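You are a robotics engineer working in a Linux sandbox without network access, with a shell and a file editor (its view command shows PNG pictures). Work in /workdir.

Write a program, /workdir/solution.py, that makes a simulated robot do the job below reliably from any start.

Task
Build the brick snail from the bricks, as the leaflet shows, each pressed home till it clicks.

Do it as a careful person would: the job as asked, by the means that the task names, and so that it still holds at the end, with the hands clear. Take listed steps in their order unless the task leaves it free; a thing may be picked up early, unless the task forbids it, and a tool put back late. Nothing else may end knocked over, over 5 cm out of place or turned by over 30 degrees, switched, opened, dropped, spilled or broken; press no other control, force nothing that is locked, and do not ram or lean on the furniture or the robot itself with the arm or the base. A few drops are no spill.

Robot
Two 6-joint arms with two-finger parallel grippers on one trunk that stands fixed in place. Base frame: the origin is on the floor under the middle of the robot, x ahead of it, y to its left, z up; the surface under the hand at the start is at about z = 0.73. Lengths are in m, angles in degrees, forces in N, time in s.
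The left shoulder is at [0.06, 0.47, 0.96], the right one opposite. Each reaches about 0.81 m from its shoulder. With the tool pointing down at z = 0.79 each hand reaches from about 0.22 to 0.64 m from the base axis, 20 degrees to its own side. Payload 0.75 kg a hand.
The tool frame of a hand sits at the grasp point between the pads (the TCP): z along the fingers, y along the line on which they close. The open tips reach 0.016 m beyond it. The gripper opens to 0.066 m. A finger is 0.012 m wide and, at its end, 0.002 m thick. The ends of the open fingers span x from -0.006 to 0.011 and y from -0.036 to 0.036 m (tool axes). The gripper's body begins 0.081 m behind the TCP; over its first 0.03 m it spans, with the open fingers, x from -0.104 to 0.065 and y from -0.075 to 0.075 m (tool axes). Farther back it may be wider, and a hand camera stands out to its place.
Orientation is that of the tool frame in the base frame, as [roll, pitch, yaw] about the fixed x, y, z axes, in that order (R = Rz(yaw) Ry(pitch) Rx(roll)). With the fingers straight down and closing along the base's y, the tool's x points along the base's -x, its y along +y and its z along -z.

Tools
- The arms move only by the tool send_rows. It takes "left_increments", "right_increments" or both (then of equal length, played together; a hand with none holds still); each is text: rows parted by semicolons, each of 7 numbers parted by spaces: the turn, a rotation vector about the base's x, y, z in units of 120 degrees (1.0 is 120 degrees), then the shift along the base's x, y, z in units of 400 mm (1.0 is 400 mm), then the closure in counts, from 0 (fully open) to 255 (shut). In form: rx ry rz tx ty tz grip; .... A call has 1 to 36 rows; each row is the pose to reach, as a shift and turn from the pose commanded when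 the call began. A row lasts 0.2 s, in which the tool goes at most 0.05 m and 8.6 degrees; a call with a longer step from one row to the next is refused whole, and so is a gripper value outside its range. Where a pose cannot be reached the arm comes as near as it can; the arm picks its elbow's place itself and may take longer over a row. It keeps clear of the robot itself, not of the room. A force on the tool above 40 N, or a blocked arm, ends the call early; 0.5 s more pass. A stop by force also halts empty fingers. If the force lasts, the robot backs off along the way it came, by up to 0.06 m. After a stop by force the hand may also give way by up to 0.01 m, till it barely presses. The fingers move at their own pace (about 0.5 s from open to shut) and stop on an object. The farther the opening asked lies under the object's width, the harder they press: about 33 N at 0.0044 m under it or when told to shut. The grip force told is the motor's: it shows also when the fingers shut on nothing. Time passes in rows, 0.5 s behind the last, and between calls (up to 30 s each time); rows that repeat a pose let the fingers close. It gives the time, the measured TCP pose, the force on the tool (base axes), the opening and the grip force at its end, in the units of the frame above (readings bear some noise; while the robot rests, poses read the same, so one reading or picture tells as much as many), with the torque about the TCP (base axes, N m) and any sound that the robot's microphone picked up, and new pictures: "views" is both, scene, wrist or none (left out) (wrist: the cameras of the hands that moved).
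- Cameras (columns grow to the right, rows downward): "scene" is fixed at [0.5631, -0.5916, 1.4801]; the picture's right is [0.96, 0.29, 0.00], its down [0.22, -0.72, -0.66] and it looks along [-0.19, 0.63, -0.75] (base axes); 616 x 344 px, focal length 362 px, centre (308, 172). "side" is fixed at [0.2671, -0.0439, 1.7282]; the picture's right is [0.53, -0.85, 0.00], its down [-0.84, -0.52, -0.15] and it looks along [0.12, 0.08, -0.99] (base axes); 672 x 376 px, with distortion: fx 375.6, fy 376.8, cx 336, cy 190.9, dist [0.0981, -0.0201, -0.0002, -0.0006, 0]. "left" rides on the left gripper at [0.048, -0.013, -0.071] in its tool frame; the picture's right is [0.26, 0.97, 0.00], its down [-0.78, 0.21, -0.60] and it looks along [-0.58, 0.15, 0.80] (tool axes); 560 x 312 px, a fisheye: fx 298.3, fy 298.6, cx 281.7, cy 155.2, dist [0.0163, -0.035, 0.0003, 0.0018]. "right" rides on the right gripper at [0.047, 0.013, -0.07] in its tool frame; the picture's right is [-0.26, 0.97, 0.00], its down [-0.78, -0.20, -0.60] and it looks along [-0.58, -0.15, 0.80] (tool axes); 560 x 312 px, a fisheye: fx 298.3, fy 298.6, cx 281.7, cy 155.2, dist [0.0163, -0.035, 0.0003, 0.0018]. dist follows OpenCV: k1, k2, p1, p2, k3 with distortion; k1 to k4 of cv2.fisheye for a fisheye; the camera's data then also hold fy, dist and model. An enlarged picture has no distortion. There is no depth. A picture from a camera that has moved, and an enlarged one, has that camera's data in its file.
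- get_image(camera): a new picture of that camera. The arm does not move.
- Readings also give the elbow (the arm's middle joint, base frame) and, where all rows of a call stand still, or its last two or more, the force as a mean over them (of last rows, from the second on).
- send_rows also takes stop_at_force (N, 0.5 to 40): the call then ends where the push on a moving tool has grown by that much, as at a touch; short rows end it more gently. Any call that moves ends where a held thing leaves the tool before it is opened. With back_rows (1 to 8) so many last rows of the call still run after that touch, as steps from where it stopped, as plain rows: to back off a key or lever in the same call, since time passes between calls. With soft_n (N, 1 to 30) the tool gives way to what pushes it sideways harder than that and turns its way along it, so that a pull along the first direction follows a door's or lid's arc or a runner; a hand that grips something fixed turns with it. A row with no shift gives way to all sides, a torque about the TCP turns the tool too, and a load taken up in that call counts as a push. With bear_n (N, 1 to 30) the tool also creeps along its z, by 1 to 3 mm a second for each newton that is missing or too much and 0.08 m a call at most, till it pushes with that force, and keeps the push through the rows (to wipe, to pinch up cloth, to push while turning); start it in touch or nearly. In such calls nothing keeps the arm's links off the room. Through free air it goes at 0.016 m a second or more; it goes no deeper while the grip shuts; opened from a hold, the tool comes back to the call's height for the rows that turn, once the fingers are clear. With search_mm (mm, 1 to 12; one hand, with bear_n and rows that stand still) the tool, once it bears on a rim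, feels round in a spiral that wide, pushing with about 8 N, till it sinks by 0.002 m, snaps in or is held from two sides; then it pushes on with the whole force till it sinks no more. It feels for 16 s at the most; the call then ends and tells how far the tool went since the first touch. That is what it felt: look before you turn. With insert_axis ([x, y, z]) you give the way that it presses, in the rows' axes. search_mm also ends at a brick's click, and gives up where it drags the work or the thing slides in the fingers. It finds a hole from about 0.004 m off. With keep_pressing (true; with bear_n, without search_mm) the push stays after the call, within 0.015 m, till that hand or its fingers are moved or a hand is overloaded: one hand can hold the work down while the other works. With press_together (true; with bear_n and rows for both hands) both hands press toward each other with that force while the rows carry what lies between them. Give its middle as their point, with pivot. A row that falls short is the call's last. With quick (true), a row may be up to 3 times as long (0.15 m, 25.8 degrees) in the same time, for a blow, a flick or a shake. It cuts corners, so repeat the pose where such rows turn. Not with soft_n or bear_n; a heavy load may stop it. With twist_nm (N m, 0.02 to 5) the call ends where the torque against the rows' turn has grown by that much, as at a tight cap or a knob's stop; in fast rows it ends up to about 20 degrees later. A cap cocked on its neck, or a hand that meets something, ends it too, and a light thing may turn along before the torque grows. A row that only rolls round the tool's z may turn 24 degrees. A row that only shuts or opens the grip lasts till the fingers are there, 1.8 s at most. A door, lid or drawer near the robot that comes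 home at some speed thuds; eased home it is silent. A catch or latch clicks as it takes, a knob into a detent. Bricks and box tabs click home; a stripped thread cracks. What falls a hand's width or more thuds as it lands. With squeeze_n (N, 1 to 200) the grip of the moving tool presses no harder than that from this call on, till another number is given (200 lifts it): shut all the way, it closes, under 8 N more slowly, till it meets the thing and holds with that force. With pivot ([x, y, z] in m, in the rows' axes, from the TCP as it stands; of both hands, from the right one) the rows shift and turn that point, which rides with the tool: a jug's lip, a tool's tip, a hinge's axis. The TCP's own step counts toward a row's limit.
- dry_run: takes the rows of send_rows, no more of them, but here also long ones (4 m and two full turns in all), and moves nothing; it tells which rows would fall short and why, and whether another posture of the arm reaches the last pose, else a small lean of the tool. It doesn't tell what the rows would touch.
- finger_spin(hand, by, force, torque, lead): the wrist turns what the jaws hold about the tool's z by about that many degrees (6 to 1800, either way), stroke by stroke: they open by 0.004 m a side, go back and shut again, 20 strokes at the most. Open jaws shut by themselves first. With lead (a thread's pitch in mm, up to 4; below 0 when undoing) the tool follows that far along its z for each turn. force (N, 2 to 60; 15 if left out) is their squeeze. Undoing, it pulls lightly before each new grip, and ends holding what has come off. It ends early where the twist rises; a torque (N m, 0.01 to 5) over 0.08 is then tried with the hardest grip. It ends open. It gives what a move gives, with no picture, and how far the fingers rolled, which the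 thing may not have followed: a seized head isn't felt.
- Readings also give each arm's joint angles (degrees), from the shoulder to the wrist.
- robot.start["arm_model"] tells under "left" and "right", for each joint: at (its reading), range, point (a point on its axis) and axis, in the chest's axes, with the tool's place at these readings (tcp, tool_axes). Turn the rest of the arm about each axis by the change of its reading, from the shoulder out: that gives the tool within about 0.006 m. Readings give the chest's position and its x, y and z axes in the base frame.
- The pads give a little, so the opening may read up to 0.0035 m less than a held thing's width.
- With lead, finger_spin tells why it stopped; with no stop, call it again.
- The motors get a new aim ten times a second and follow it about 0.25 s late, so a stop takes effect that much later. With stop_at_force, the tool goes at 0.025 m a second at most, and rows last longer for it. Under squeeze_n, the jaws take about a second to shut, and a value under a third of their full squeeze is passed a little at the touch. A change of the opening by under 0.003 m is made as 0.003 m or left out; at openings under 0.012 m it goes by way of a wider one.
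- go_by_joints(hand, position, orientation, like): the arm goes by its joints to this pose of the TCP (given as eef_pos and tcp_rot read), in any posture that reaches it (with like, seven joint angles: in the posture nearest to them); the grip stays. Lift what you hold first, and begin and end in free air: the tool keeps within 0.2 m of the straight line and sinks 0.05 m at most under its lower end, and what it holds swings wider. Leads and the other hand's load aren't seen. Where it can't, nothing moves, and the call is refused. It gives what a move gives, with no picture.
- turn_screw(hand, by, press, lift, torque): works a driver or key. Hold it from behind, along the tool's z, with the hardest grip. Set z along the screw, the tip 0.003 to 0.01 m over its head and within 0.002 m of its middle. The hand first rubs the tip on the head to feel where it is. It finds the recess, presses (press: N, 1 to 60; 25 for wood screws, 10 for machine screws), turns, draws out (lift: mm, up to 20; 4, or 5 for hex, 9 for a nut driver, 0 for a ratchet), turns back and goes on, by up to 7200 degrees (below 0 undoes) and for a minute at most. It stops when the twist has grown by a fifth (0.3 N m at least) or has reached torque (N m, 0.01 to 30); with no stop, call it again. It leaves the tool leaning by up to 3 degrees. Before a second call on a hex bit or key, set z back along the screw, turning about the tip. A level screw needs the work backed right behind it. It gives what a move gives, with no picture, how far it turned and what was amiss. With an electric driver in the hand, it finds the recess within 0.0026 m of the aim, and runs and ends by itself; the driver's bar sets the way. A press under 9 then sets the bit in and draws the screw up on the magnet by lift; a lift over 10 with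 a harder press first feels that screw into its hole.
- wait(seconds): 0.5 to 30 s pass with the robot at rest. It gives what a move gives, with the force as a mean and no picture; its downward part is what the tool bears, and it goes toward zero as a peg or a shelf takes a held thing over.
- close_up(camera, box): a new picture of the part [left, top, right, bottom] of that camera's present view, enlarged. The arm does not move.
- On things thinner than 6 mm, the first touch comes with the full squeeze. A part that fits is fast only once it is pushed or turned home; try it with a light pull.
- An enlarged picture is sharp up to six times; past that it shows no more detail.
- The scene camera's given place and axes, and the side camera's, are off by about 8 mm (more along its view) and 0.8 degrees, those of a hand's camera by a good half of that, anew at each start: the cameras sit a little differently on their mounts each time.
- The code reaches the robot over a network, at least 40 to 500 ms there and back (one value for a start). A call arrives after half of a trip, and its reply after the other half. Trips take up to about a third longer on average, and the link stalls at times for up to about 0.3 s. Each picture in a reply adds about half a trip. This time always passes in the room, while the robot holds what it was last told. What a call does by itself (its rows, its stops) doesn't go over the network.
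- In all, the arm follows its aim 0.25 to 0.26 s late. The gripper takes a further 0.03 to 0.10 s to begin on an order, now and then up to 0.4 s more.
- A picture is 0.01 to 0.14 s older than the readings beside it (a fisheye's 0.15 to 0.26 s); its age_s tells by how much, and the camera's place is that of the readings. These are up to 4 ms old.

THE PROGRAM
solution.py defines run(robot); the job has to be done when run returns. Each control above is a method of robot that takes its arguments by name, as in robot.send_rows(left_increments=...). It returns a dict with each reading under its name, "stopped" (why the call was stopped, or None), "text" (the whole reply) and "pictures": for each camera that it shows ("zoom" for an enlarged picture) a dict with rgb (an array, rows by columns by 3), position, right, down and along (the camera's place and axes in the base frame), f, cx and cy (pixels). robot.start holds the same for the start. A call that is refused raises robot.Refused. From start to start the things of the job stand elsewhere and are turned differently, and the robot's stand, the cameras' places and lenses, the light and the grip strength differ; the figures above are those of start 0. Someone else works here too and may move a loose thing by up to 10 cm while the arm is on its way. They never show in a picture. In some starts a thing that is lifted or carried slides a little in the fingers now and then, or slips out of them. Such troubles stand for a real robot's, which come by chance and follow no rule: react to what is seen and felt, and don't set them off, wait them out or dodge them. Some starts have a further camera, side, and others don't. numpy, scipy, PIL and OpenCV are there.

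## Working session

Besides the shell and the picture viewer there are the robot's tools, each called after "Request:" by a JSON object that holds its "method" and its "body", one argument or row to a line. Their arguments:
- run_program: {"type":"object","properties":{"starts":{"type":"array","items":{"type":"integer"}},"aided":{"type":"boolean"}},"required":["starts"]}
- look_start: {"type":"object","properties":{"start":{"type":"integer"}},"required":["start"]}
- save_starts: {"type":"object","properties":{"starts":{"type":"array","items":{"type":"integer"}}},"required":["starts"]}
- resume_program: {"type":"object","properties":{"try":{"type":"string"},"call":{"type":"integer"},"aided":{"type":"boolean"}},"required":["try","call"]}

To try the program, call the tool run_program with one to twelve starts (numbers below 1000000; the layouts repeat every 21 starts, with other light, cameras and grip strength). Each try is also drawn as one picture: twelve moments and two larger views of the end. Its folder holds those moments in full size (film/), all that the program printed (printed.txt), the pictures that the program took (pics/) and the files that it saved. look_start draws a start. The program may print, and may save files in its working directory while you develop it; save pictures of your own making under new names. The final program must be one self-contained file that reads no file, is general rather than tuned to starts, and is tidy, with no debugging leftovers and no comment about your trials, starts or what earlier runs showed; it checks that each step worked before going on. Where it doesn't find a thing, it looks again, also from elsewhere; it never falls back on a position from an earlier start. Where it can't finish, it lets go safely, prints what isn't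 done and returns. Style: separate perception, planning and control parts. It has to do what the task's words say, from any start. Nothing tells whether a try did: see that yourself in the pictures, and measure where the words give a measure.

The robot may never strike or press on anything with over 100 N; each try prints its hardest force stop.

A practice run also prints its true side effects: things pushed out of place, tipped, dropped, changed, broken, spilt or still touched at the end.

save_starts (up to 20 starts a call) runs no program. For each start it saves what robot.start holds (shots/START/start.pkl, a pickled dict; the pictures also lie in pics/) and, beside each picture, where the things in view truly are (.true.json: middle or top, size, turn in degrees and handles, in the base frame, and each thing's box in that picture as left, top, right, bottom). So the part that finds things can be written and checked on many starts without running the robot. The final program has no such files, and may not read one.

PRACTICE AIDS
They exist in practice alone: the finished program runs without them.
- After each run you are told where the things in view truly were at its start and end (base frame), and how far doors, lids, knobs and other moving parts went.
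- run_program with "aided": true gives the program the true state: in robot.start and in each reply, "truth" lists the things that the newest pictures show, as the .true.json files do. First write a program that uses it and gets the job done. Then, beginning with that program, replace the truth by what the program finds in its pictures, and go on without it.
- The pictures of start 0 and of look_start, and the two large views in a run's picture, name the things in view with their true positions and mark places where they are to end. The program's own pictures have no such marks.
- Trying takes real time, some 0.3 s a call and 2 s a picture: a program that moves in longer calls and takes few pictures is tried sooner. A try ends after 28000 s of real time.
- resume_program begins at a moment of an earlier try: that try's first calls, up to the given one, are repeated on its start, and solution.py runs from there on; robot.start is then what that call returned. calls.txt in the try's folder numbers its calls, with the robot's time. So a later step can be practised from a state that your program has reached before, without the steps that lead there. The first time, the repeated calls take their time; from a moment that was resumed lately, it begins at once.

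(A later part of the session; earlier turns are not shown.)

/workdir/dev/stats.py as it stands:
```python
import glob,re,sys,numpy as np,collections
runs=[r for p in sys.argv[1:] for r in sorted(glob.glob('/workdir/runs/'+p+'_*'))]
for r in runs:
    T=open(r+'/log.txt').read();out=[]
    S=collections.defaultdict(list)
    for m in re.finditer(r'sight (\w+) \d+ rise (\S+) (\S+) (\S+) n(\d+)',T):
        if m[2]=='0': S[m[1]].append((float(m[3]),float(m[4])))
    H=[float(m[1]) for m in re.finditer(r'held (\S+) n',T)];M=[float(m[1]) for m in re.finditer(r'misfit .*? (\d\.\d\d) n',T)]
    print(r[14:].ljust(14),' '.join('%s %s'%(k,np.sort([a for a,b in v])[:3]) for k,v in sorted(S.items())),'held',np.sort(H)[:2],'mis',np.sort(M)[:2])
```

```bash
cd /workdir && cat src/i_hand.py
```

```text
# ======================================================================================
# Control: taking, carrying and setting bricks.
# ======================================================================================

HOVER, RESTING, HOME = 6.5 * MM, 4.2 * MM, 2.2 * MM
HARDEST_PUSH = 32
UNMOVED = covariance(8 * MM, 0.3 * MM, 0.05 * DEG, 1.5 * DEG)
LEVEL = covariance(10 * MM, 0.5 * MM, 0.1 * DEG, 5 * DEG)
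ANYHOW = covariance(10 * MM, 5 * MM, 6 * DEG, 8 * DEG)


class Hand(Arm):
    """An arm at work on the layout.

    `load` is the piece in its fingers, `held` that piece's pose in the tool, `rest` the way it is to be set down.
    """

    def __init__(self, robot, side, layout):
        super().__init__(robot, side)
        self.layout = layout
        self.load = self.held = self.held_score = self.rest = None
        self.has_bearings = False
        outward = np.sign(self.chain.shoulder[1])
        self.ready = flat_pose(0.3, 0.42 * outward, 0.98, 0) @ DOWN
        self.parked = self._post(70 * DEG * outward, 0.22, 0.98)
        self.lookouts = [self._post(-inward * DEG * outward, span, 0.92)
                         for inward, span in ((20, 0.22), (58, 0.27), (62, 0.47), (36, 0.45), (12, 0.45))]

    def _post(self, bearing, span, height):
        return flat_pose(*self.chain.shoulder[:2], height, bearing) @ shift(span) @ DOWN

    def travel(self, goal, pace=1.0):
        """Goes up, across and down to the goal, no higher than the things on the way call for."""
        points = hand_points(self.opening)
        if self.load:
            points = np.r_[points, apply(self.held, self.load.kind.corners)]
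        start = self.tool
        height = passing_height(self.chain, self.layout, start, goal, points)
        way = [raised(frame, height - frame[2, 3]) for frame in (start, goal) if height > frame[2, 3]]
        self.go(*way, goal, pace=pace)
        self.check_load()

    @property
    def empty(self):
        return self.opening < 8 * MM

    def check_load(self):
        if self.load and self.empty:
            raise Setback(f"the {self.load} is not in the hand")

    def stand_by(self):
        if self.miss(self.ready) > 0.03:
            self.go(raised(self.tool, max(0.87 - self.tool[2, 3], 0)), self.ready)

    def park(self):
        if self.miss(self.parked) > 0.03:
            self.stand_by()
            self.go(self.parked)

    def sight(self, view, bodies, guess, radius, screens=(), unsure=LEVEL):
        """Fits a group within `radius` of the guess. Returns the fit if it is good enough."""
        kind, fits = bodies[0][0], []
        turnable = radius > 10 * MM and (kind.symmetry or toppled(guess))
        yaws = np.arange(-2, 3) * min(5 * DEG, 2 * MM / kind.half[0]) if turnable else [0]
        for rise, view.glare in ((0, 0), (0, GLARE), (6 * MM, GLARE), (-6 * MM, GLARE)):
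            middle = raised(guess, rise)
            search = Search(view, apply(middle, UP * (kind.height + 2 * MM)), radius, norm(kind.half) + 25 * MM, GRAIN)
            tries = [search.best(bodies, nudged(middle, np.r_[0, 0, 0, UP * yaw]), screens) for yaw in yaws]
            fit = self.measure(view, bodies, max(tries, key=lambda found: found[0])[1], unsure, 3 * MM, screens)
            fit = self.measure(view, bodies, view.frame @ fit.pose, unsure, 1 * MM, screens)
            if kind is PLATE and radius > PITCH / 2:
                counted = count_studs(view, bodies, fit.pose, guess, screens)
                fit = self.measure(view, bodies, view.frame @ counted, unsure, 1 * MM, screens)
            log('    sight', kind.form, kind.columns, 'rise', rise, '%.2f %.2f n%d' % (fit.score, fit.stud_score, fit.count), fmt(difference(view.frame @ fit.pose, guess))) #D
            if fit.count > 30 and fit.score > GOOD_FIT:
                return fit
            if fit.count > 30 and fit.score > FAIR_FIT and (fit.stud_score > 0.6 or toppled(guess)):
                fits.append(fit)
        fits or save(draw(view, bodies, fit.pose), 'lost') #D
        return max(fits, key=lambda fit: fit.score, default=None)

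    def locate(self, piece, radius):
        """Looks for a piece and notes where it is, with what lies next to it. Returns the view and its pose in that."""
        view = self.look()
        if piece.astray and piece.kind is not PLATE:
            return self.locate_stray(view, piece, radius)
        bodies = self.layout.model() if piece.kind is PLATE else piece.kind.alone
        fit = self.sight(view, bodies, piece.pose, radius)
        if not fit:
            self.layout.doubted.append(piece.pose)
            raise Setback(f"the {piece} is not where it was seen")
        save(draw(view, bodies, fit.pose), 'locate') #D
        self.learn(view, fit, piece.pose, UNMOVED)
        found = levelled(view.frame @ fit.pose, piece.pose[2, 3])
        moved = found[:3, 3] - piece.pose[:3, 3]
        piece.pose = found
        for other in self.layout.loose:
            if other is not piece and apart(other.pose, found) < norm(other.kind.half) + norm(piece.kind.half) + 30 * MM:
                other.pose = shift(*moved) @ other.pose
        return view, fit.pose

    def locate_stray(self, view, piece, radius):
        kind, flat = piece.kind, piece.on_the_table
        plate = inverse(view.frame) @ self.layout.plate.pose if flat else self.see_model(view)
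        screens = [(shape, plate @ at) for shape, at in self.layout.model()]
        fit = self.sight(view, kind.alone, piece.pose, radius, screens, LEVEL if flat else ANYHOW)
        if not fit:
            self.layout.lose(piece, piece.pose)
            raise Setback(f"the {piece} does not lie as it was seen")
        save(draw(view, kind.alone, fit.pose), 'stray') #D
        if flat:
            self.learn(view, fit, piece.pose, UNMOVED)
        found = view.frame @ fit.pose
        piece.pose = kind.settled(found) if flat else raised(found, max(TABLE - apply(found, kind.outline)[:, 2].min(), 0))
        return view, fit.pose

    def see_model(self, view):
        """The plate's pose in a view, as seen if enough of it shows and else as reckoned."""
        model, plate = self.layout.model(), self.layout.plate
        shows = len(edges_in_sight(view, model, inverse(view.frame) @ plate.pose).point) > 400
        fit = shows and self.sight(view, model, plate.pose, 20 * MM)
        if fit:
            self.learn(view, fit, plate.pose, UNMOVED)
            plate.pose = view.frame @ fit.pose
        return inverse(view.frame) @ plate.pose

    def look_for(self, piece, spot, viewpoint):
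        """Looks round a spot for a brick like this one that is not among the known ones; see find_stray."""
        self.grip(FULL_OPENING)
        self.travel(viewpoint)
        view = self.look()
        plate, view.glare = self.see_model(view), 0
        dump_view(self, view, piece, spot, plate) #D
        for other in self.layout.loose:
            view.block(apply(inverse(view.frame) @ other.pose, other.kind.outline), grow=8)
        found = find_stray(view, piece, spot, self.layout.model(), plate)
        f = found[1]; log('  SEEK', piece, spot, '%.0f' % found[0], None if f is None else (f[:3, 3], f[2, :3])); save(draw(view, piece.kind.alone, np.eye(4) if f is None else inverse(view.frame) @ f), 'seek') #D
        return found

    def take_bearings(self):
        """Finds the camera's place on the hand and a first correction of the joints, over a brick."""
        self.stand_by()
        self.grip(FULL_OPENING)
        views = [self.look()]
        piece = min((piece for piece in self.layout.loose if piece.kind is not ROUND and not piece.astray),
                    default=self.layout.plate, key=lambda piece: abs(apart(piece.pose, shift(*self.chain.shoulder)) - 0.42))
        outward = (piece.pose[:3, 3] - self.chain.shoulder)[:2]
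        spot = self.chain.shoulder[:2] + unit(outward) * min(norm(outward), 0.55)
        for yaw in (25, -25, 0):
            self.travel(flat_pose(*spot, TABLE + 0.1, np.arctan2(*outward[::-1]) + yaw * DEG) @ DOWN)
            views.append(self.look())
        self.mount, score = fit_mount(views, self.mount, self.opening)
        log('  mount', score, self.mount[:3, 3]) #D
        self.locate(piece, 35 * MM)
        self.has_bearings = True

    def take(self, piece, grasp):
        """Brings the open fingers round a piece by sight and shuts them on it.

        Returns False if, seen from near by, the piece is out of reach for this grasp.
        """
        self.grip(grasp.opening)
        self.travel(raised(piece.pose @ grasp.tool, 55 * MM))
        self.layout.foiled.append(piece.pose @ grasp.tool)
        self.locate(piece, 28 * MM)
        if not within_reach(self.chain, piece.pose @ grasp.tool):
            log('  BEYOND', (self.chain.solve(piece.pose @ grasp.tool) - self.chain.bias) / DEG) #D
            return False
        self.go(raised(piece.pose @ grasp.tool, 24 * MM), pace=0.6)
        self.locate(piece, 6 * MM)
        if not self.dip(piece.pose @ grasp.tool, 17 * MM):
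            raise Setback(f"the fingers do not get down to the {piece}")
        seen = inverse(self.tool) @ piece.pose
        self.grip(0)
        log('    shut', self.opening, self.squeeze) #D
        self.load, self.held, self.held_score, self.rest = piece, between_the_pads(seen, piece.kind), 0.66, grasp.rest
        self.check_load()
        return True

    def pick_up(self, piece, grasp):
        if not self.take(piece, grasp):
            return False
        self.layout.loose.remove(piece)
        self.go(raised(self.tool, 28 * MM), pace=0.5)
        self.check_load()
        self.see_load(self.look())
        self.layout.foiled.pop()
        return True

    def see_load(self, view):
        """Finds how the brick lies in the fingers; it may have slid."""
        fit = fit_held(view, self.load.kind, self.mount, self.held, self.held_score - 0.08)
        log('    held %.2f n%d' % (fit.score, fit.count), fmt(difference(self.mount @ fit.pose, self.held))) #D
        if fit.score < (0.36 if norm(difference(self.mount @ fit.pose, self.held)[:3]) < 1.5 * MM else 0.5):
            save(draw(view, self.load.kind.alone, fit.pose), 'badheld') #D
            raise Setback(f"the {self.load} does not lie right in the hand")
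        self.held, self.held_score = self.mount @ fit.pose, fit.score

    def let_go(self):
        """Opens a little, so as not to touch anything else, and draws the fingers out upward."""
        margin = 4.5 * MM if self.load.kind is PLATE else 9 * MM
        self.grip(self.opening + margin)
        self.load = None
        self.go(raised(self.tool, 30 * MM), pace=0.5)

    def put_down(self, target):
        """Sets the brick on the table and lets go once the table carries it."""
        piece = self.load
        self.travel(raised(target, 30 * MM) @ inverse(self.held))
        with suppress(Setback):
            self.see_load(self.look())
        for depth in (3 * MM, 6 * MM, 10 * MM):
            goal = raised(target, -depth) @ inverse(self.held)
            self.go(goal, pace=0.3, into_touch=True)
            if self.tool[2, 3] > goal[2, 3] + 1.8 * MM:
                break
        self.check_load()
        piece.pose = piece.kind.settled(self.tool @ self.held)
        self.layout.loose = self.layout.without(piece).loose + [piece]
        self.let_go()

    def slide_plate(self, goal):
        """Pinches the plate by its studs and slides it over the table."""
        plate = self.layout.plate
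        grasp = next((grasp for grasp in grasps(self.chain, self.layout, plate)
                      if within_reach(self.chain, goal @ grasp.tool)
                      and abs(self.chain.solve(goal @ grasp.tool) - self.chain.solve(plate.pose @ grasp.tool))[5] < np.pi), None)
        if not grasp:
            raise Setback("the plate cannot be taken hold of")
        log('  plate grasp', grasp.cost, fmt(difference(grasp.tool, DOWN))) #D
        if not self.take(plate, grasp):
            return
        self.go(raised(goal, 1 * MM) @ inverse(self.held), pace=0.3, into_touch=True)
        self.go(raised(goal, -1 * MM) @ inverse(self.held), into_touch=True)
        plate.pose = levelled(self.tool @ self.held)
        self.let_go()
        self.locate(plate, 20 * MM)
        self.layout.foiled.pop()

    def drag(self, piece, touch, move):
        """Rests the shut fingers lightly on a brick and draws it over the table."""
        self.grip(40 * MM)
        self.travel(raised(piece.pose @ touch, 45 * MM))
        self.layout.foiled.append(piece.pose @ touch)
        self.locate(piece, 28 * MM)
        self.grip(0)
        self.settle(raised(piece.pose @ touch, 12 * MM), 2 * MM)
        pressed = raised(piece.pose @ touch, -3 * MM)
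        self.go(pressed, pace=0.3, into_touch=True)
        self.go(shift(*move) @ pressed, pace=0.2, into_touch=True)
        self.go(raised(self.tool, 30 * MM), pace=0.5)

    def see_site(self, *radii, stuck_at=None):
        """Finds the held brick and the plate in one picture. Returns whether the plate hangs on the brick."""
        self.check_load()
        view, plate, model = self.look(), self.layout.plate, self.layout.model()
        self.see_load(view)
        brick = inverse(self.mount) @ self.held
        screens = [(self.load.kind, brick)]
        if stuck_at is not None and hangs_on(view, model, brick, stuck_at, screens):
            return True
        fits = (self.sight(view, model, plate.pose, radius, screens) for radius in radii)
        fit = next(filter(None, fits), None)
        if not fit:
            raise Setback("the plate is not where it was seen")
        save(draw(view, self.load.kind.alone, brick, draw(view, model, fit.pose, screens=screens), (255, 0, 255)), 'site') #D
        self.learn(view, fit, plate.pose, UNMOVED)
        plate.pose = view.frame @ fit.pose
        return False

    def offset(self, target):
        log('    REL', fmt(difference(inverse(self.layout.plate.pose) @ self.tool @ self.held, target))) #D
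        return offset_from(self.layout.plate.pose @ target, self.tool @ self.held, self.load.kind)

    def find_studs(self, place, target):
        """Sets the held brick down again and again, until it sinks onto its studs."""
        layout = self.layout
        away = layout.plate.pose[:3, :3] @ open_side(layout, place)

        def tool_at(height):
            return layout.plate.pose @ raised(target, height) @ inverse(self.held)

        self.travel(raised(self.run_up(tool_at(HOVER), away), 27 * MM))
        self.see_site(28 * MM)
        touched = None
        for attempt in range(30):
            if self.popped:
                raise Setback("a brick of the model has come loose")
            self.go(*[] if touched is None else [raised(touched, 7 * MM)], self.run_up(tool_at(HOVER), away), pace=0.4)
            if self.see_site(6 * MM, 28 * MM, stuck_at=None if touched is None else target):
                log('  HANGS') #D
                self.go(touched, pace=0.3, into_touch=True)
                return self.press_held()
            self.swoop(tool_at(HOVER), tool_at(2.2 * MM), tool_at(RESTING), max(0.6 - 0.1 * attempt, 0.35))
            sideways, height = self.offset(target)
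            if "click" in self.sounds or ((sideways < 1.3 * MM or height < 3 * MM) and self.sinks(target)):
                log('  SET', place, 'attempts', attempt + 1, self.sounds) #D
                return None
            touched = self.tool
        raise Setback(f"the {self.load} does not find its studs")

    def sinks(self, target):
        """Leans on the brick where it has landed. Returns whether its studs have taken it in."""
        if self.load.kind is ROUND:
            return self.ease_in()
        self.push(min(1.1 * self.squeeze, 24))
        if "click" not in self.sounds:
            self.see_site(6 * MM, 28 * MM)
        if "click" in self.sounds or sum(self.offset(target)) > 3.5 * MM:
            self.push(0)
            return "click" in self.sounds
        self.press_held()
        if "click" not in self.sounds:
            self.see_site(6 * MM, 28 * MM)
        return "click" in self.sounds or self.offset(target)[1] < HOME

    def press_held(self):
        if self.load.kind is ROUND:
            self.ease_in()
        else:
            self.press(min(1.2 * self.squeeze, HARDEST_PUSH))

    def ease_in(self):
        """Presses a round brick harder step by step, as long as it gives. Returns whether it did.

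        It stands on the overhang, which bears little: so the push leans toward the neck.
        """
        heights = []
        for force in np.arange(2, 12, 1.2):
            self.push(force, self.layout.plate.pose[:3, :3] @ (-0.2, 0, -1))
            heights.append(self.tool[2, 3])
            stuck = len(heights) > 3 and heights[-4] - heights[-1] < 0.6 * MM
            if self.sounds or stuck or heights[0] - heights[-1] > 7 * MM:
                break
        self.push(0)
        return "click" in self.sounds or heights[0] - heights[-1] > 1.2 * MM

    def press(self, most):
        """Presses harder step by step until something is heard."""
        floor = self.tool[2, 3] - 9 * MM
        for force in np.arange(min(most, 20), most + 1, 3):
            if not self.sounds and norm(self.force) < 34 and self.tool[2, 3] > floor:
                self.push(force)
        self.push(0)

    def set_brick(self, place):
        """Sets the held brick on its studs and presses it."""
        targets = seatings(self.chain, self.layout, place, inverse(self.held))
        if not targets:
            raise Setback(f"the {self.load} cannot be set as it is held")
        self.sounds = ""
        self.find_studs(place, targets[0][1])
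        self.push(0)

    def go_over(self, place):
        """Goes above a built brick. Returns the tool's pose, in the plate's frame, for pressing on its studs."""
        plate = self.layout.plate
        holds = [shift(*pressing_spot(place)) @ twin @ shift(z=FINGER_TIP) @ DOWN
                 for twin in (ROUND if place.kind is ROUND else FOUR).twins()]
        hold = min(holds, key=lambda hold: norm(self.chain.solve(plate.pose @ hold) - self.joints))
        self.travel(raised(plate.pose @ hold, 30 * MM))
        return hold

    def press_from_above(self, place):
        """Presses on a brick's studs with the finger ends. Returns whether something clicked."""
        plate = self.layout.plate
        self.grip(0 if place.kind is ROUND else PITCH - 2 * MM)
        hold = self.go_over(place)
        self.locate(plate, 12 * MM)
        self.settle(raised(plate.pose @ hold, 9 * MM), 1.8 * MM)
        self.sounds = ""
        self.go(raised(plate.pose @ hold, -1 * MM), pace=0.2, into_touch=True)
        if place.kind is ROUND:
            self.ease_in()
        else:
            self.press(HARDEST_PUSH)
        self.go(raised(self.tool, 30 * MM), pace=0.5)
        return "click" in self.sounds

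    def inspect(self, place):
        """How far a built brick stands above its place; infinitely far if it is not seen there."""
        self.grip(FULL_OPENING)
        if self.miss(raised(self.layout.plate.pose @ place.pose, 60 * MM)) > 20 * MM:
            self.go_over(place)
        view, plate = self.locate(self.layout.plate, 12 * MM)
        return misfit(view, self.layout.model(), plate, place)
```

```bash
cd /workdir && cat src/h_arm.py; cat dev/dbg.py dev/e_drop.py
```

```text
# ======================================================================================
# Control: one arm, its gripper and its camera.
# ======================================================================================

STIFFNESS = np.array([43.0, 265.0, 190.0, 10.0, 37.0, 10.4])
BIAS_SPREAD = np.array([1.5, 1.5, 1.5, 2.5, 2.5, 2.5]) * DEG
HAND_VIEW = [80, 0, 480, 222]


class Setback(Exception):
    """A step did not work out, and the table has to be looked over again."""


class Give:
    """How far soft joints trail their aims: by their sag, by the play that friction leaves, and by a local trim."""

    def __init__(self, chain):
        self.chain, self.trim = chain, np.zeros(6)
        self.terms = np.tile([0.0, 1.0], (6, 1))
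        self.doubt = np.tile(np.diag([0.25 * DEG, 0.5]) ** 2, (6, 1, 1))

    def _usual(self, q):
        reach = norm((self.chain.links(q)[1] - self.chain.shoulder)[:2])
        return DEG * np.array([[0, -0.05 - 2.75 * reach, -0.31, 0, 0, 0],
                               [0.12, 0.15 + 1.4 * reach, 0.12 + 0.7 * reach, 0.1, 0.16, 0.1]])

    def sag(self, q):
        return self._usual(q)[0] + self.terms[:, 0] + self.trim

    def play(self, q):
        return self._usual(q)[1] * np.clip(self.terms[:, 1], 0.4, 2.2)

    def learn(self, aim, q, travel):
        """Takes in where the joints came to rest after they have moved by `travel` through free air."""
        if self.chain.stretch(self.chain.forward(q)) > SEAT_REACH:
            return
        sag, play = self._usual(q)
        for k in np.flatnonzero((np.abs(travel) > 0.5 * DEG) & (np.abs(travel) < 15 * DEG)):
            row, doubt = np.array([1, np.sign(travel[k]) * play[k]]), self.doubt[k]
            gain = doubt @ row / (row @ doubt @ row + (0.25 * DEG) ** 2)
            self.terms[k] += gain * np.clip(aim[k] - q[k] - sag[k] - row @ self.terms[k], -0.8 * DEG, 0.8 * DEG)
            self.doubt[k] = doubt - np.outer(gain, row @ doubt) + np.diag([0.02 * DEG, 0.02]) ** 2

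    def correct(self, shortfall, gain):
        trim = self.trim + gain * shortfall
        self.trim = trim * min(1, 0.7 * DEG / (np.abs(trim).max() + 1e-9))


class Arm:
    """`tool` is where the hand truly is, as far as known: the reading, corrected by the chain's bias.

    `aim` is what the soft joints were last told. Rows only add to it, so after a stop it is merely a guess.
    """

    def __init__(self, robot, side):
        self.robot, self.side = robot, side
        start = robot.start
        chest = pose(np.array(start["chest axes"]).T, start["chest position"])
        self.chain = Chain(start["arm_model"][side], chest)
        self.doubt = np.diag(BIAS_SPREAD ** 2)
        self.give = Give(self.chain)
        self.closure, self.sounds, self.popped = 0, "", False
        self._note(start)
        self.aim, self.aim_is_guess = self.joints + self.give.sag(self.joints), True
        self.looked_from = self.joints
        self.mount = inverse(self.chain.forward(self.joints)) @ View(start["pictures"][side]).frame

    def _note(self, reply):
        self.reply = reply #D
        axes = Rotation.from_euler("xyz", reply[self.side + "_tcp_rot"], degrees=True).as_matrix()
        self.joints = self.chain.solve(pose(axes, reply[self.side + "_eef_pos"]))
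        self.opening = reply[self.side + "_gripper_width"]
        self.squeeze = reply[self.side + "_grip_force"]
        self.force = reply.get(self.side + "_mean force", reply[self.side + "_ft_force"])
        self.moment = reply[self.side + "_moment"]

    def _call(self, control, **arguments):
        """Uses one of the robot's controls and notes what was heard meanwhile."""
        try:
            reply = control(**arguments)
        except self.robot.Refused as refusal:
            raise Setback(f"a call was refused: {refusal}") from None
        lines = reply.get("text", "").splitlines()
        heard = "".join(line for line in lines if line.startswith("heard"))
        self.sounds, self.popped = self.sounds + heard, self.popped or "pop" in heard
        [log('      SOUND', line) for line in lines if line.startswith("heard")] #D
        return reply

    @property
    def tool(self):
        return self.chain.forward(self.joints + self.chain.bias)

    def _joints_for(self, frame):
        return self.chain.solve(frame, self.joints + self.chain.bias) - self.chain.bias

    def _send(self, aims):
        """Plays joint aims as rows and rests on the last. Returns why the call was stopped, if it was."""
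        rows = []
        for aim in aims:
            rows += self.chain.steps(rows[-1] if rows else self.aim, aim)
        rows += rows[-1:] * 2
        while rows:
            part, rows = rows[:36], rows[36:]
            steps = [difference(self.chain.forward(q), self.chain.forward(self.aim)) for q in part]
            numbers = [" ".join(f"{v:.6f}" for v in np.r_[s[3:] / (120 * DEG), s[:3] / 0.4]) for s in steps]
            text = ";".join(f"{row} {self.closure}" for row in numbers)
            reply = self._call(self.robot.send_rows, **{self.side + "_increments": text}, views="none")
            self._note(reply)
            self.aim = part[-1]
            [log('      TEXT', line) for line in reply['text'].splitlines() if ':' not in line[:24] and not line.startswith('heard') and 'joints allow' not in line] #D
            if reply["stopped"] or "out of reach" in reply["text"]:
                log('      STOPPED', reply["stopped"], self.force, (self.aim - self.joints) / DEG, (self._felt_aim() - self.joints) / DEG) #D
                self.aim, self.aim_is_guess = self._felt_aim(), True
                return reply["stopped"] or "it cannot reach that far"
        return None

    def _felt_aim(self):
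        """The aim that the joints are pulled toward, reckoned from the force that the stiff ones read."""
        stretch = -np.r_[self.force, self.moment] @ self.chain.jacobian(self.joints) / STIFFNESS
        return self.joints + self.give.sag(self.joints) + stretch * (0, 1, 1, 0, 1, 0)

    def _confirm_aim(self):
        """Tells the robot the aim outright. The tool has to be in free air."""
        frame, like = self.chain.forward(self.aim), np.zeros(7)
        like[self.chain.used] = self.aim / DEG
        angles = Rotation.from_matrix(frame[:3, :3]).as_euler("xyz", degrees=True)
        with suppress(Setback):
            self._note(self._call(self.robot.go_by_joints, hand=self.side, position=frame[:3, 3].tolist(),
                                  orientation=angles.tolist(), like=like.tolist()))
            self.aim_is_guess = False
        log('      confirm', self.aim_is_guess, (self.aim - self.joints) / DEG) #D

    def _line(self, start, end, pace):
        """Joint aims that take the TCP along a straight line, easing in and out."""
        a, b = self.chain.forward(start), self.chain.forward(end)
        effort = max(norm(b[:3, 3] - a[:3, 3]) / 0.045, np.abs(end - start).max() / (12 * DEG),
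                     norm(difference(b, a)[3:]) / (8 * DEG), 1e-6)
        count = int(np.ceil(1.3 * effort / pace))
        shares = np.arange(1, count + 1) / count
        aims = []
        for share in 0.5 * (shares + 0.5 - 0.5 * np.cos(np.pi * shares)):
            q = start + share * (end - start)
            aims.append(self.chain.solve(pose(self.chain.forward(q)[:3, :3], (a + share * (b - a))[:3, 3]), q))
        return aims

    def go(self, *goals, pace=1.0, into_touch=False):
        """Moves the tool through these poses, leading each joint by its sag and its play."""
        if apart(goals[-1], self.tool) > 0.05:
            self.give.trim = np.zeros(6)
        aims, last, at = [], self.aim, self.joints
        for goal in goals:
            q = self._joints_for(goal)
            lead = np.where(np.abs(q - at) > 0.3 * self.give.play(q), np.sign(q - at), 0)
            taut = at + self.give.sag(at) + lead * self.give.play(at)
            aims += self._line(last, taut, 1.0) + self._line(taut, q + self.give.sag(q) + lead * self.give.play(q), pace)
            last, at, travel = aims[-1], q, q - at
        stopped = self._send(aims)
        if stopped:
            raise Setback(f"the {self.side} arm was stopped: {stopped}")
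        if self.aim_is_guess:
            if not into_touch and norm(self.chain.jacobian(at)[:3] @ travel) > 20 * MM:
                self._confirm_aim()
        elif not into_touch and norm(self.chain.jacobian(at)[:3] @ travel) < 45 * MM:
            self.give.learn(self.aim, self.joints, travel)
        log('      go', fmt(difference(self.tool, goals[-1])), 't %.0f' % self.reply['time'], 'w', self.opening, self.force, 'sync', (self._felt_aim() - self.aim)[[1, 2, 4]] / DEG) #D

    def settle(self, goal, tolerance):
        """Brings the tool to a pose in free air. If the joints fall short, it comes again from a run-up."""
        self.go(goal, pace=0.6)
        for tries in range(4):
            if self.miss(goal) < tolerance:
                return
            if tries:
                self.give.correct(self._joints_for(goal) - self.joints, 0.6)
            self.go(self.run_up(goal, unit(self.chain.shoulder - goal[:3, 3])), pace=0.6)
            self.go(goal, pace=0.4)

    def dip(self, goal, height):
        """Comes straight down to a pose from this height above it. Returns whether it got there."""
        for _ in range(4):
            self.settle(raised(goal, height), 1.8 * MM)
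            self.go(goal, pace=0.4, into_touch=True)
            miss = difference(goal, self.tool)
            if abs(miss[2]) < 2.2 * MM and norm(miss[:2]) < 3.5 * MM:
                return True
            if abs(miss[2]) < 5 * MM:
                self.give.correct(self._joints_for(raised(self.tool, miss[2])) - self.joints, 0.6)
        return False

    def miss(self, goal):
        return norm(difference(goal, self.tool)[:3])

    def run_up(self, frame, away):
        """A pose a little above `frame` and toward `away`, from which every joint has to move to reach it."""
        q = self.chain.solve(frame)
        outward = unit((frame[:3, 3] - self.chain.shoulder) * (1, 1, 0))
        back = self.chain.solve(shift(*np.copysign(5 * MM, outward @ away) * outward + 7 * MM * UP) @ frame)
        sides = np.where(away @ self.chain.jacobian(q)[:3] < 0, -1, 1)
        return self.chain.forward(back + np.array([0.3 * sides[0], 0, 0, 0.45 * sides[3], 0, 0.5]) * DEG)

    def swoop(self, over, goal, touch, gain):
        """Goes from a run-up to `over` and straight down toward `goal`; learns from where it lands.

        The tool is expected to be held up at the pose `touch` or under it.
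        """
        middle, end = self._joints_for(over), self._joints_for(goal)
        lead = np.sign(middle - self.joints)
        lead[[1, 4]] = np.sign(end - middle)[[1, 4]]
        path = np.r_[np.linspace(self.joints, middle, 4), np.linspace(middle, end, 4)[1:]]
        if self._send(path + self.give.sag(end) + lead * self.give.play(end)):
            raise Setback("the arm was stopped on its way down")
        wanted = raised(touch, min(self.tool[2, 3] - touch[2, 3], 0))
        self.give.correct(self._joints_for(wanted) - self.joints, gain)

    def push(self, force, way=-UP):
        """Leans on what the tool touches, by loading each joint's spring in proportion."""
        torque = force * way @ self.chain.jacobian(self.joints + self.chain.bias)[:3]
        lead = self.give.play(self.joints) * np.clip(torque / 0.3, -1, 1)
        goal = self.joints + self.give.sag(self.joints) + torque / STIFFNESS + lead
        count = 2 + int(np.abs(goal - self.aim).max() / (0.6 * DEG))
        self._send(np.linspace(self.aim, goal, count)[1:])
        log('      push', force, self.force, 'sync', (self._felt_aim() - self.aim)[[1, 2, 4]] / DEG, 'xyz', self.tool[:3, 3] / MM, 'w', self.opening) #D

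    def grip(self, opening):
        self.closure = int(np.clip(round(255 * (1 - opening / FULL_OPENING)), 0, 255))
        self._send([self.aim])

    def look(self):
        view = View(self._call(self.robot.close_up, camera=self.side, box=HAND_VIEW)["pictures"]["zoom"])
        view.frame = self.tool @ self.mount
        block_fingers(view, self.mount, self.opening)
        moved = min(norm(self.joints - self.looked_from), 1)
        self.doubt = self.doubt + np.eye(6) * ((0.03 * DEG) ** 2 + (0.6 * DEG) ** 2 * moved)
        self.looked_from = self.joints
        return view

    def _sensitivity(self, place):
        """How a thing that is seen at this place moves with the bias of each joint."""
        jacobian = self.chain.jacobian(self.joints + self.chain.bias)
        jacobian[:3] += np.cross(jacobian[3:].T, place - self.tool[:3, 3]).T
        return jacobian

    def measure(self, view, bodies, guess, unsure, slack, screens=()):
        """Fits a group that is near `guess`, with the covariance `unsure`, both in the base frame."""
        jacobian = self._sensitivity(guess[:3, 3])
        axes = np.kron(np.eye(2), view.frame[:3, :3])
        stiffness = axes.T @ np.linalg.inv(jacobian @ self.doubt @ jacobian.T + unsure) @ axes
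        seen = inverse(view.frame) @ guess
        return refine(view, bodies, seen, slack, (seen, stiffness), screens)

    def learn(self, view, fit, known, unsure):
        """Corrects the bias by a fit of something whose pose is `known` with the covariance `unsure`."""
        seen = view.frame @ fit.pose
        jacobian = self._sensitivity(seen[:3, 3])
        axes = np.kron(np.eye(2), view.frame[:3, :3])
        blur = axes @ np.linalg.inv(fit.information + np.eye(6)) @ axes.T
        blur += covariance(0.2 * MM, 0.2 * MM, 0.1 * DEG, 0.1 * DEG)
        gain = self.doubt @ jacobian.T @ np.linalg.inv(jacobian @ self.doubt @ jacobian.T + unsure + blur)
        self.chain.bias = self.chain.bias + gain @ difference(known, seen)
        self.doubt = self.doubt - gain @ jacobian @ self.doubt
        view.frame = self.tool @ self.mount


import pickle, builtins, time
np.set_printoptions(precision=3,suppress=True,linewidth=220)
LOG=open('log.txt','w')
def log(*a): builtins.print(*a,file=LOG,flush=True)
def fmt(d): return '[%6.1f %6.1f %6.1f |%5.1f %5.1f %5.1f]'%(*(d[:3]/MM),*(d[3:]/DEG))
def draw(view,bodies,frame,img=None,col=(0,255,255),screens=()):
    if img is None: img=np.ascontiguousarray(view.rgb[...,::-1]).copy()
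    e=edges_in_sight(view,bodies,frame,screens)
    for p in view.project(apply(frame,e.point)):
        cv2.circle(img,tuple(np.rint(p*16).astype(int)),10,col,-1,cv2.LINE_AA,4)
    return img
N=[0]
def save(img,tag):
    N[0]+=1;cv2.imwrite('v%03d_%s.jpg'%(N[0],tag),img);log('      pic',N[0],tag)
def draw_top(top,F):
    img=np.ascontiguousarray(top.rgb[...,::-1]).copy()
    for f in F: draw(top,f.kind.alone,inverse(top.frame)@f.pose,img)
    save(img,'top')
def draw_plan(job): log('  LOOSE',[(str(p),np.round(p.pose[:2,3],3).tolist()) for p in job.layout.loose],job.layout.plate.pose[:2,3],yaw_of(job.layout.plate.pose)/DEG,[(b.pose[:2,3],b.half) for b in job.layout.ground.blocks],'litter',[p[:2] for p in job.layout.ground.litter])
def checkpoint(job):
    r=job.robot;state=dict(builder=job.chains.index(job.builder) if job.builder else None,
        hands=[{k:v for k,v in h.__dict__.items() if k in('doubt','aim_is_guess','closure','aim','looked_from','mount','has_bearings')} for h in job.hands],gives=[(h.give.terms,h.give.doubt,h.chain.bias) for h in job.hands],
        plate=job.layout.plate.pose,loose=[(p.colour,KINDS_.index(p.kind),p.pose) for p in job.layout.loose],built=[LEAFLET.index(b) for b in job.layout.built],zooms=job.zooms,
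        blocks=[tuple(b) for b in job.layout.ground.blocks],ground={k:(v.astype(np.float16) if v.dtype!=bool else v) for k,v in job.layout.ground.__dict__.items() if k not in('grid','blocks','litter')})
    t=max(h.reply['time'] for h in job.hands);pickle.dump(state,open('ck_%06.1f.pkl'%t,'wb'));log('  checkpoint',t)
KINDS_=[TWO,THREE,FOUR,SLOPE,ROUND,PLATE]
def restore(robot,path):
    now=robot.start
    class R:
        start=pickle.load(open('/workdir/shots/0/start.pkl','rb'))
    job=Job(R);job.robot=robot;state=pickle.load(open(path,'rb'));job.zooms=state['zooms']
    for k,(h,d) in enumerate(zip(job.hands,state['hands'])):
        h.__dict__.update(d);h.robot=robot;h._note(now);h.give.terms,h.give.doubt,h.chain.bias=state['gives'][k]
    job.builder=None if state['builder'] is None else job.chains[state['builder']]
    L=job.layout;L.plate=Piece('green',PLATE,state['plate']);L.built=[LEAFLET[k] for k in state['built']]
    L.loose=[Piece(c,KINDS_[k],p) for c,k,p in state['loose']];G=L.ground=Ground.__new__(Ground)
    G.__dict__.update({k:(v.astype(np.float32) if v.dtype!=bool else v) for k,v in state['ground'].items()})
    G.grid=np.stack(np.broadcast_arrays(np.arange(AREA_NEAR,AREA_FAR,G.CELL)[:,None],np.arange(-AREA_SIDE,AREA_SIDE,G.CELL),TABLE),-1)
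    G.blocks=[Column(*b) for b in state.get('blocks',[])];G.litter=[];job.clicked=set(L.built);job.home=set(L.built)
    return job
def dump_view(hand,view,piece,spot,plate):
    L=hand.layout
    pickle.dump(dict(rgb=view.rgb,f=view.focal,centre=view.centre,frame=view.frame,blocked=view.blocked,piece=(piece.colour,KINDS_.index(piece.kind)),spot=spot,plate=plate,
        built=[LEAFLET.index(b) for b in L.built],loose=[(p.colour,KINDS_.index(p.kind),p.pose) for p in L.loose]),open('sv_%03d.pkl'%(N[0]+1),'wb'))

_travel=Hand.travel;_run=run;_call0=Arm._call;DROP={};TRUTH=[None];P_DROP=0.75
def _call(self,control,**a):
    r=_call0(self,control,**a)
    if r.get('truth'): TRUTH[0]=r['truth']
    return r
Arm._call=_call
def travel(self,goal,pace=1.0):
    n=len(self.layout.built)
    if self.load and self.load.kind is not PLATE and n not in DROP and RNG.random()<0.6:
        DROP[n]=1
        if RNG.random()<P_DROP:
            f=RNG.choice([RNG.uniform(0,1),RNG.uniform(.8,1),1]);a=self.tool
            h=passing_height(self.chain,self.layout,a,goal,np.r_[hand_points(self.opening),apply(self.held,self.load.kind.corners)])
            q=self.chain.solve(a)*(1-f)+f*self.chain.solve(goal);m=pose(self.chain.forward(q)[:3,:3],(a*(1-f)+goal*f)[:3,3]+np.r_[RNG.normal(0,.003,2),0])
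            m=raised(m,max(h-m[2,3],0));_travel(self,m,pace)
            log('DROPPED',self.load,'f %.2f'%f,(self.tool@self.held)[:3,3])
            self.grip(self.opening+14*MM);self.grip(0)
            raise Setback('dropped')
    _travel(self,goal,pace)
Hand.travel=travel
_dump=dump_view
def dump_view(hand,view,piece,spot,plate):
    _dump(hand,view,piece,spot,plate)
    if TRUTH[0]:
        t=[x for x in TRUTH[0] if piece.colour in x['name']];pickle.dump(TRUTH[0],open('st_%03d.pkl'%(N[0]+1),'wb'))
        log('  TRUE',[(x['name'],x['centre'],x.get('tilt'),x.get('yaw')) for x in t if norm(np.array(x['centre'][:2])-spot[:2])<.15])
def run(robot):
    global RNG
    RNG=np.random.default_rng(int(robot.start['left_eef_pos'][0]*1e4)+int(robot.start['pictures']['scene']['rgb'].sum()))
    _run(robot)
```

```bash
cd /workdir && for s in 14 16 20 108 111 115 116 124; do echo "== $s"; cat runs/038_start$s/printed.txt | head -12 | cut -c1-200; tail -1 runs/038_start$s/calls.txt | cut -c1-100; done; python3 dev/stats.py 038 2>&1 | tail -20
```

```text
== 14
Setback with the red 2x3 brick: the red 2x3 brick is not where it was seen.
The snail is built; every brick clicked and was seen in its place.
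640 1102.9 s send_rows
== 16
Setback with the yellow 2x4 brick: the yellow 2x2 slope is not where it was seen.
The snail is built; every brick clicked and was seen in its place.
589 1066.4 s send_rows
== 20
The snail is built; every brick clicked and was seen in its place.
608 1071.6 s send_rows
== 108
The snail is built; every brick clicked and was seen in its place.
602 981.0 s send_rows
== 111
The snail is built; every brick clicked and was seen in its place.
594 985.3 s send_rows
== 115
The snail is built; every brick clicked and was seen in its place.
676 1126.9 s send_rows
== 116
Setback with the yellow 2x4 brick: the yellow 2x4 brick is not where it was seen.
The snail is built; every brick clicked and was seen in its place.
554 905.8 s send_rows
== 124
Setback with the yellow 2x2 brick: the yellow 2x2 brick is not where it was seen.
The snail is built; every brick clicked and was seen in its place.
598 1014.0 s send_rows
038_start108   brick [0.68 0.68 0.69] plate [0.56 0.57 0.57] round [0.51 0.56 0.63] slope [0.67 0.7  0.74] held [0.51 0.53] mis [0.48 0.64]
038_start111   brick [0.64 0.65 0.67] plate [0.62 0.63 0.63] round [0.6 0.6 0.6] slope [0.69 0.71 0.74] held [0.52 0.54] mis [0.64 0.64]
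038_start115   brick [0.66 0.66 0.66] plate [0.6  0.61 0.62] round [0.61 0.61 0.63] slope [0.69 0.7  0.71] held [0.52 0.54] mis [0.59 0.6 ]
038_start116   brick [0.16 0.16 0.67] plate [0.69 0.71 0.73] round [0.67 0.7  0.75] slope [0.68 0.7  0.73] held [0.57 0.58] mis [0.67 0.7 ]
038_start124   brick [0.01 0.02 0.65] plate [0.37 0.42 0.56] round [0.57 0.63 0.66] slope [0.7  0.72 0.75] held [0.55 0.57] mis [0.65 0.68]
038_start14    brick [0.03 0.04 0.68] plate [0.64 0.65 0.67] round [0.62 0.63 0.63] slope [0.64 0.68 0.73] held [0.55 0.57] mis [0.64 0.66]
038_start16    brick [0.61 0.64 0.65] plate [0.65 0.65 0.65] round [0.57 0.6  0.61] slope [0.02 0.02 0.68] held [0.5 0.5] mis [0.63 0.66]
038_start20    brick [0.51 0.55 0.56] plate [0.54 0.55 0.55] round [0.56 0.58 0.61] slope [0.48 0.54 0.57] held [0.49 0.5 ] mis [0.55 0.55]
```

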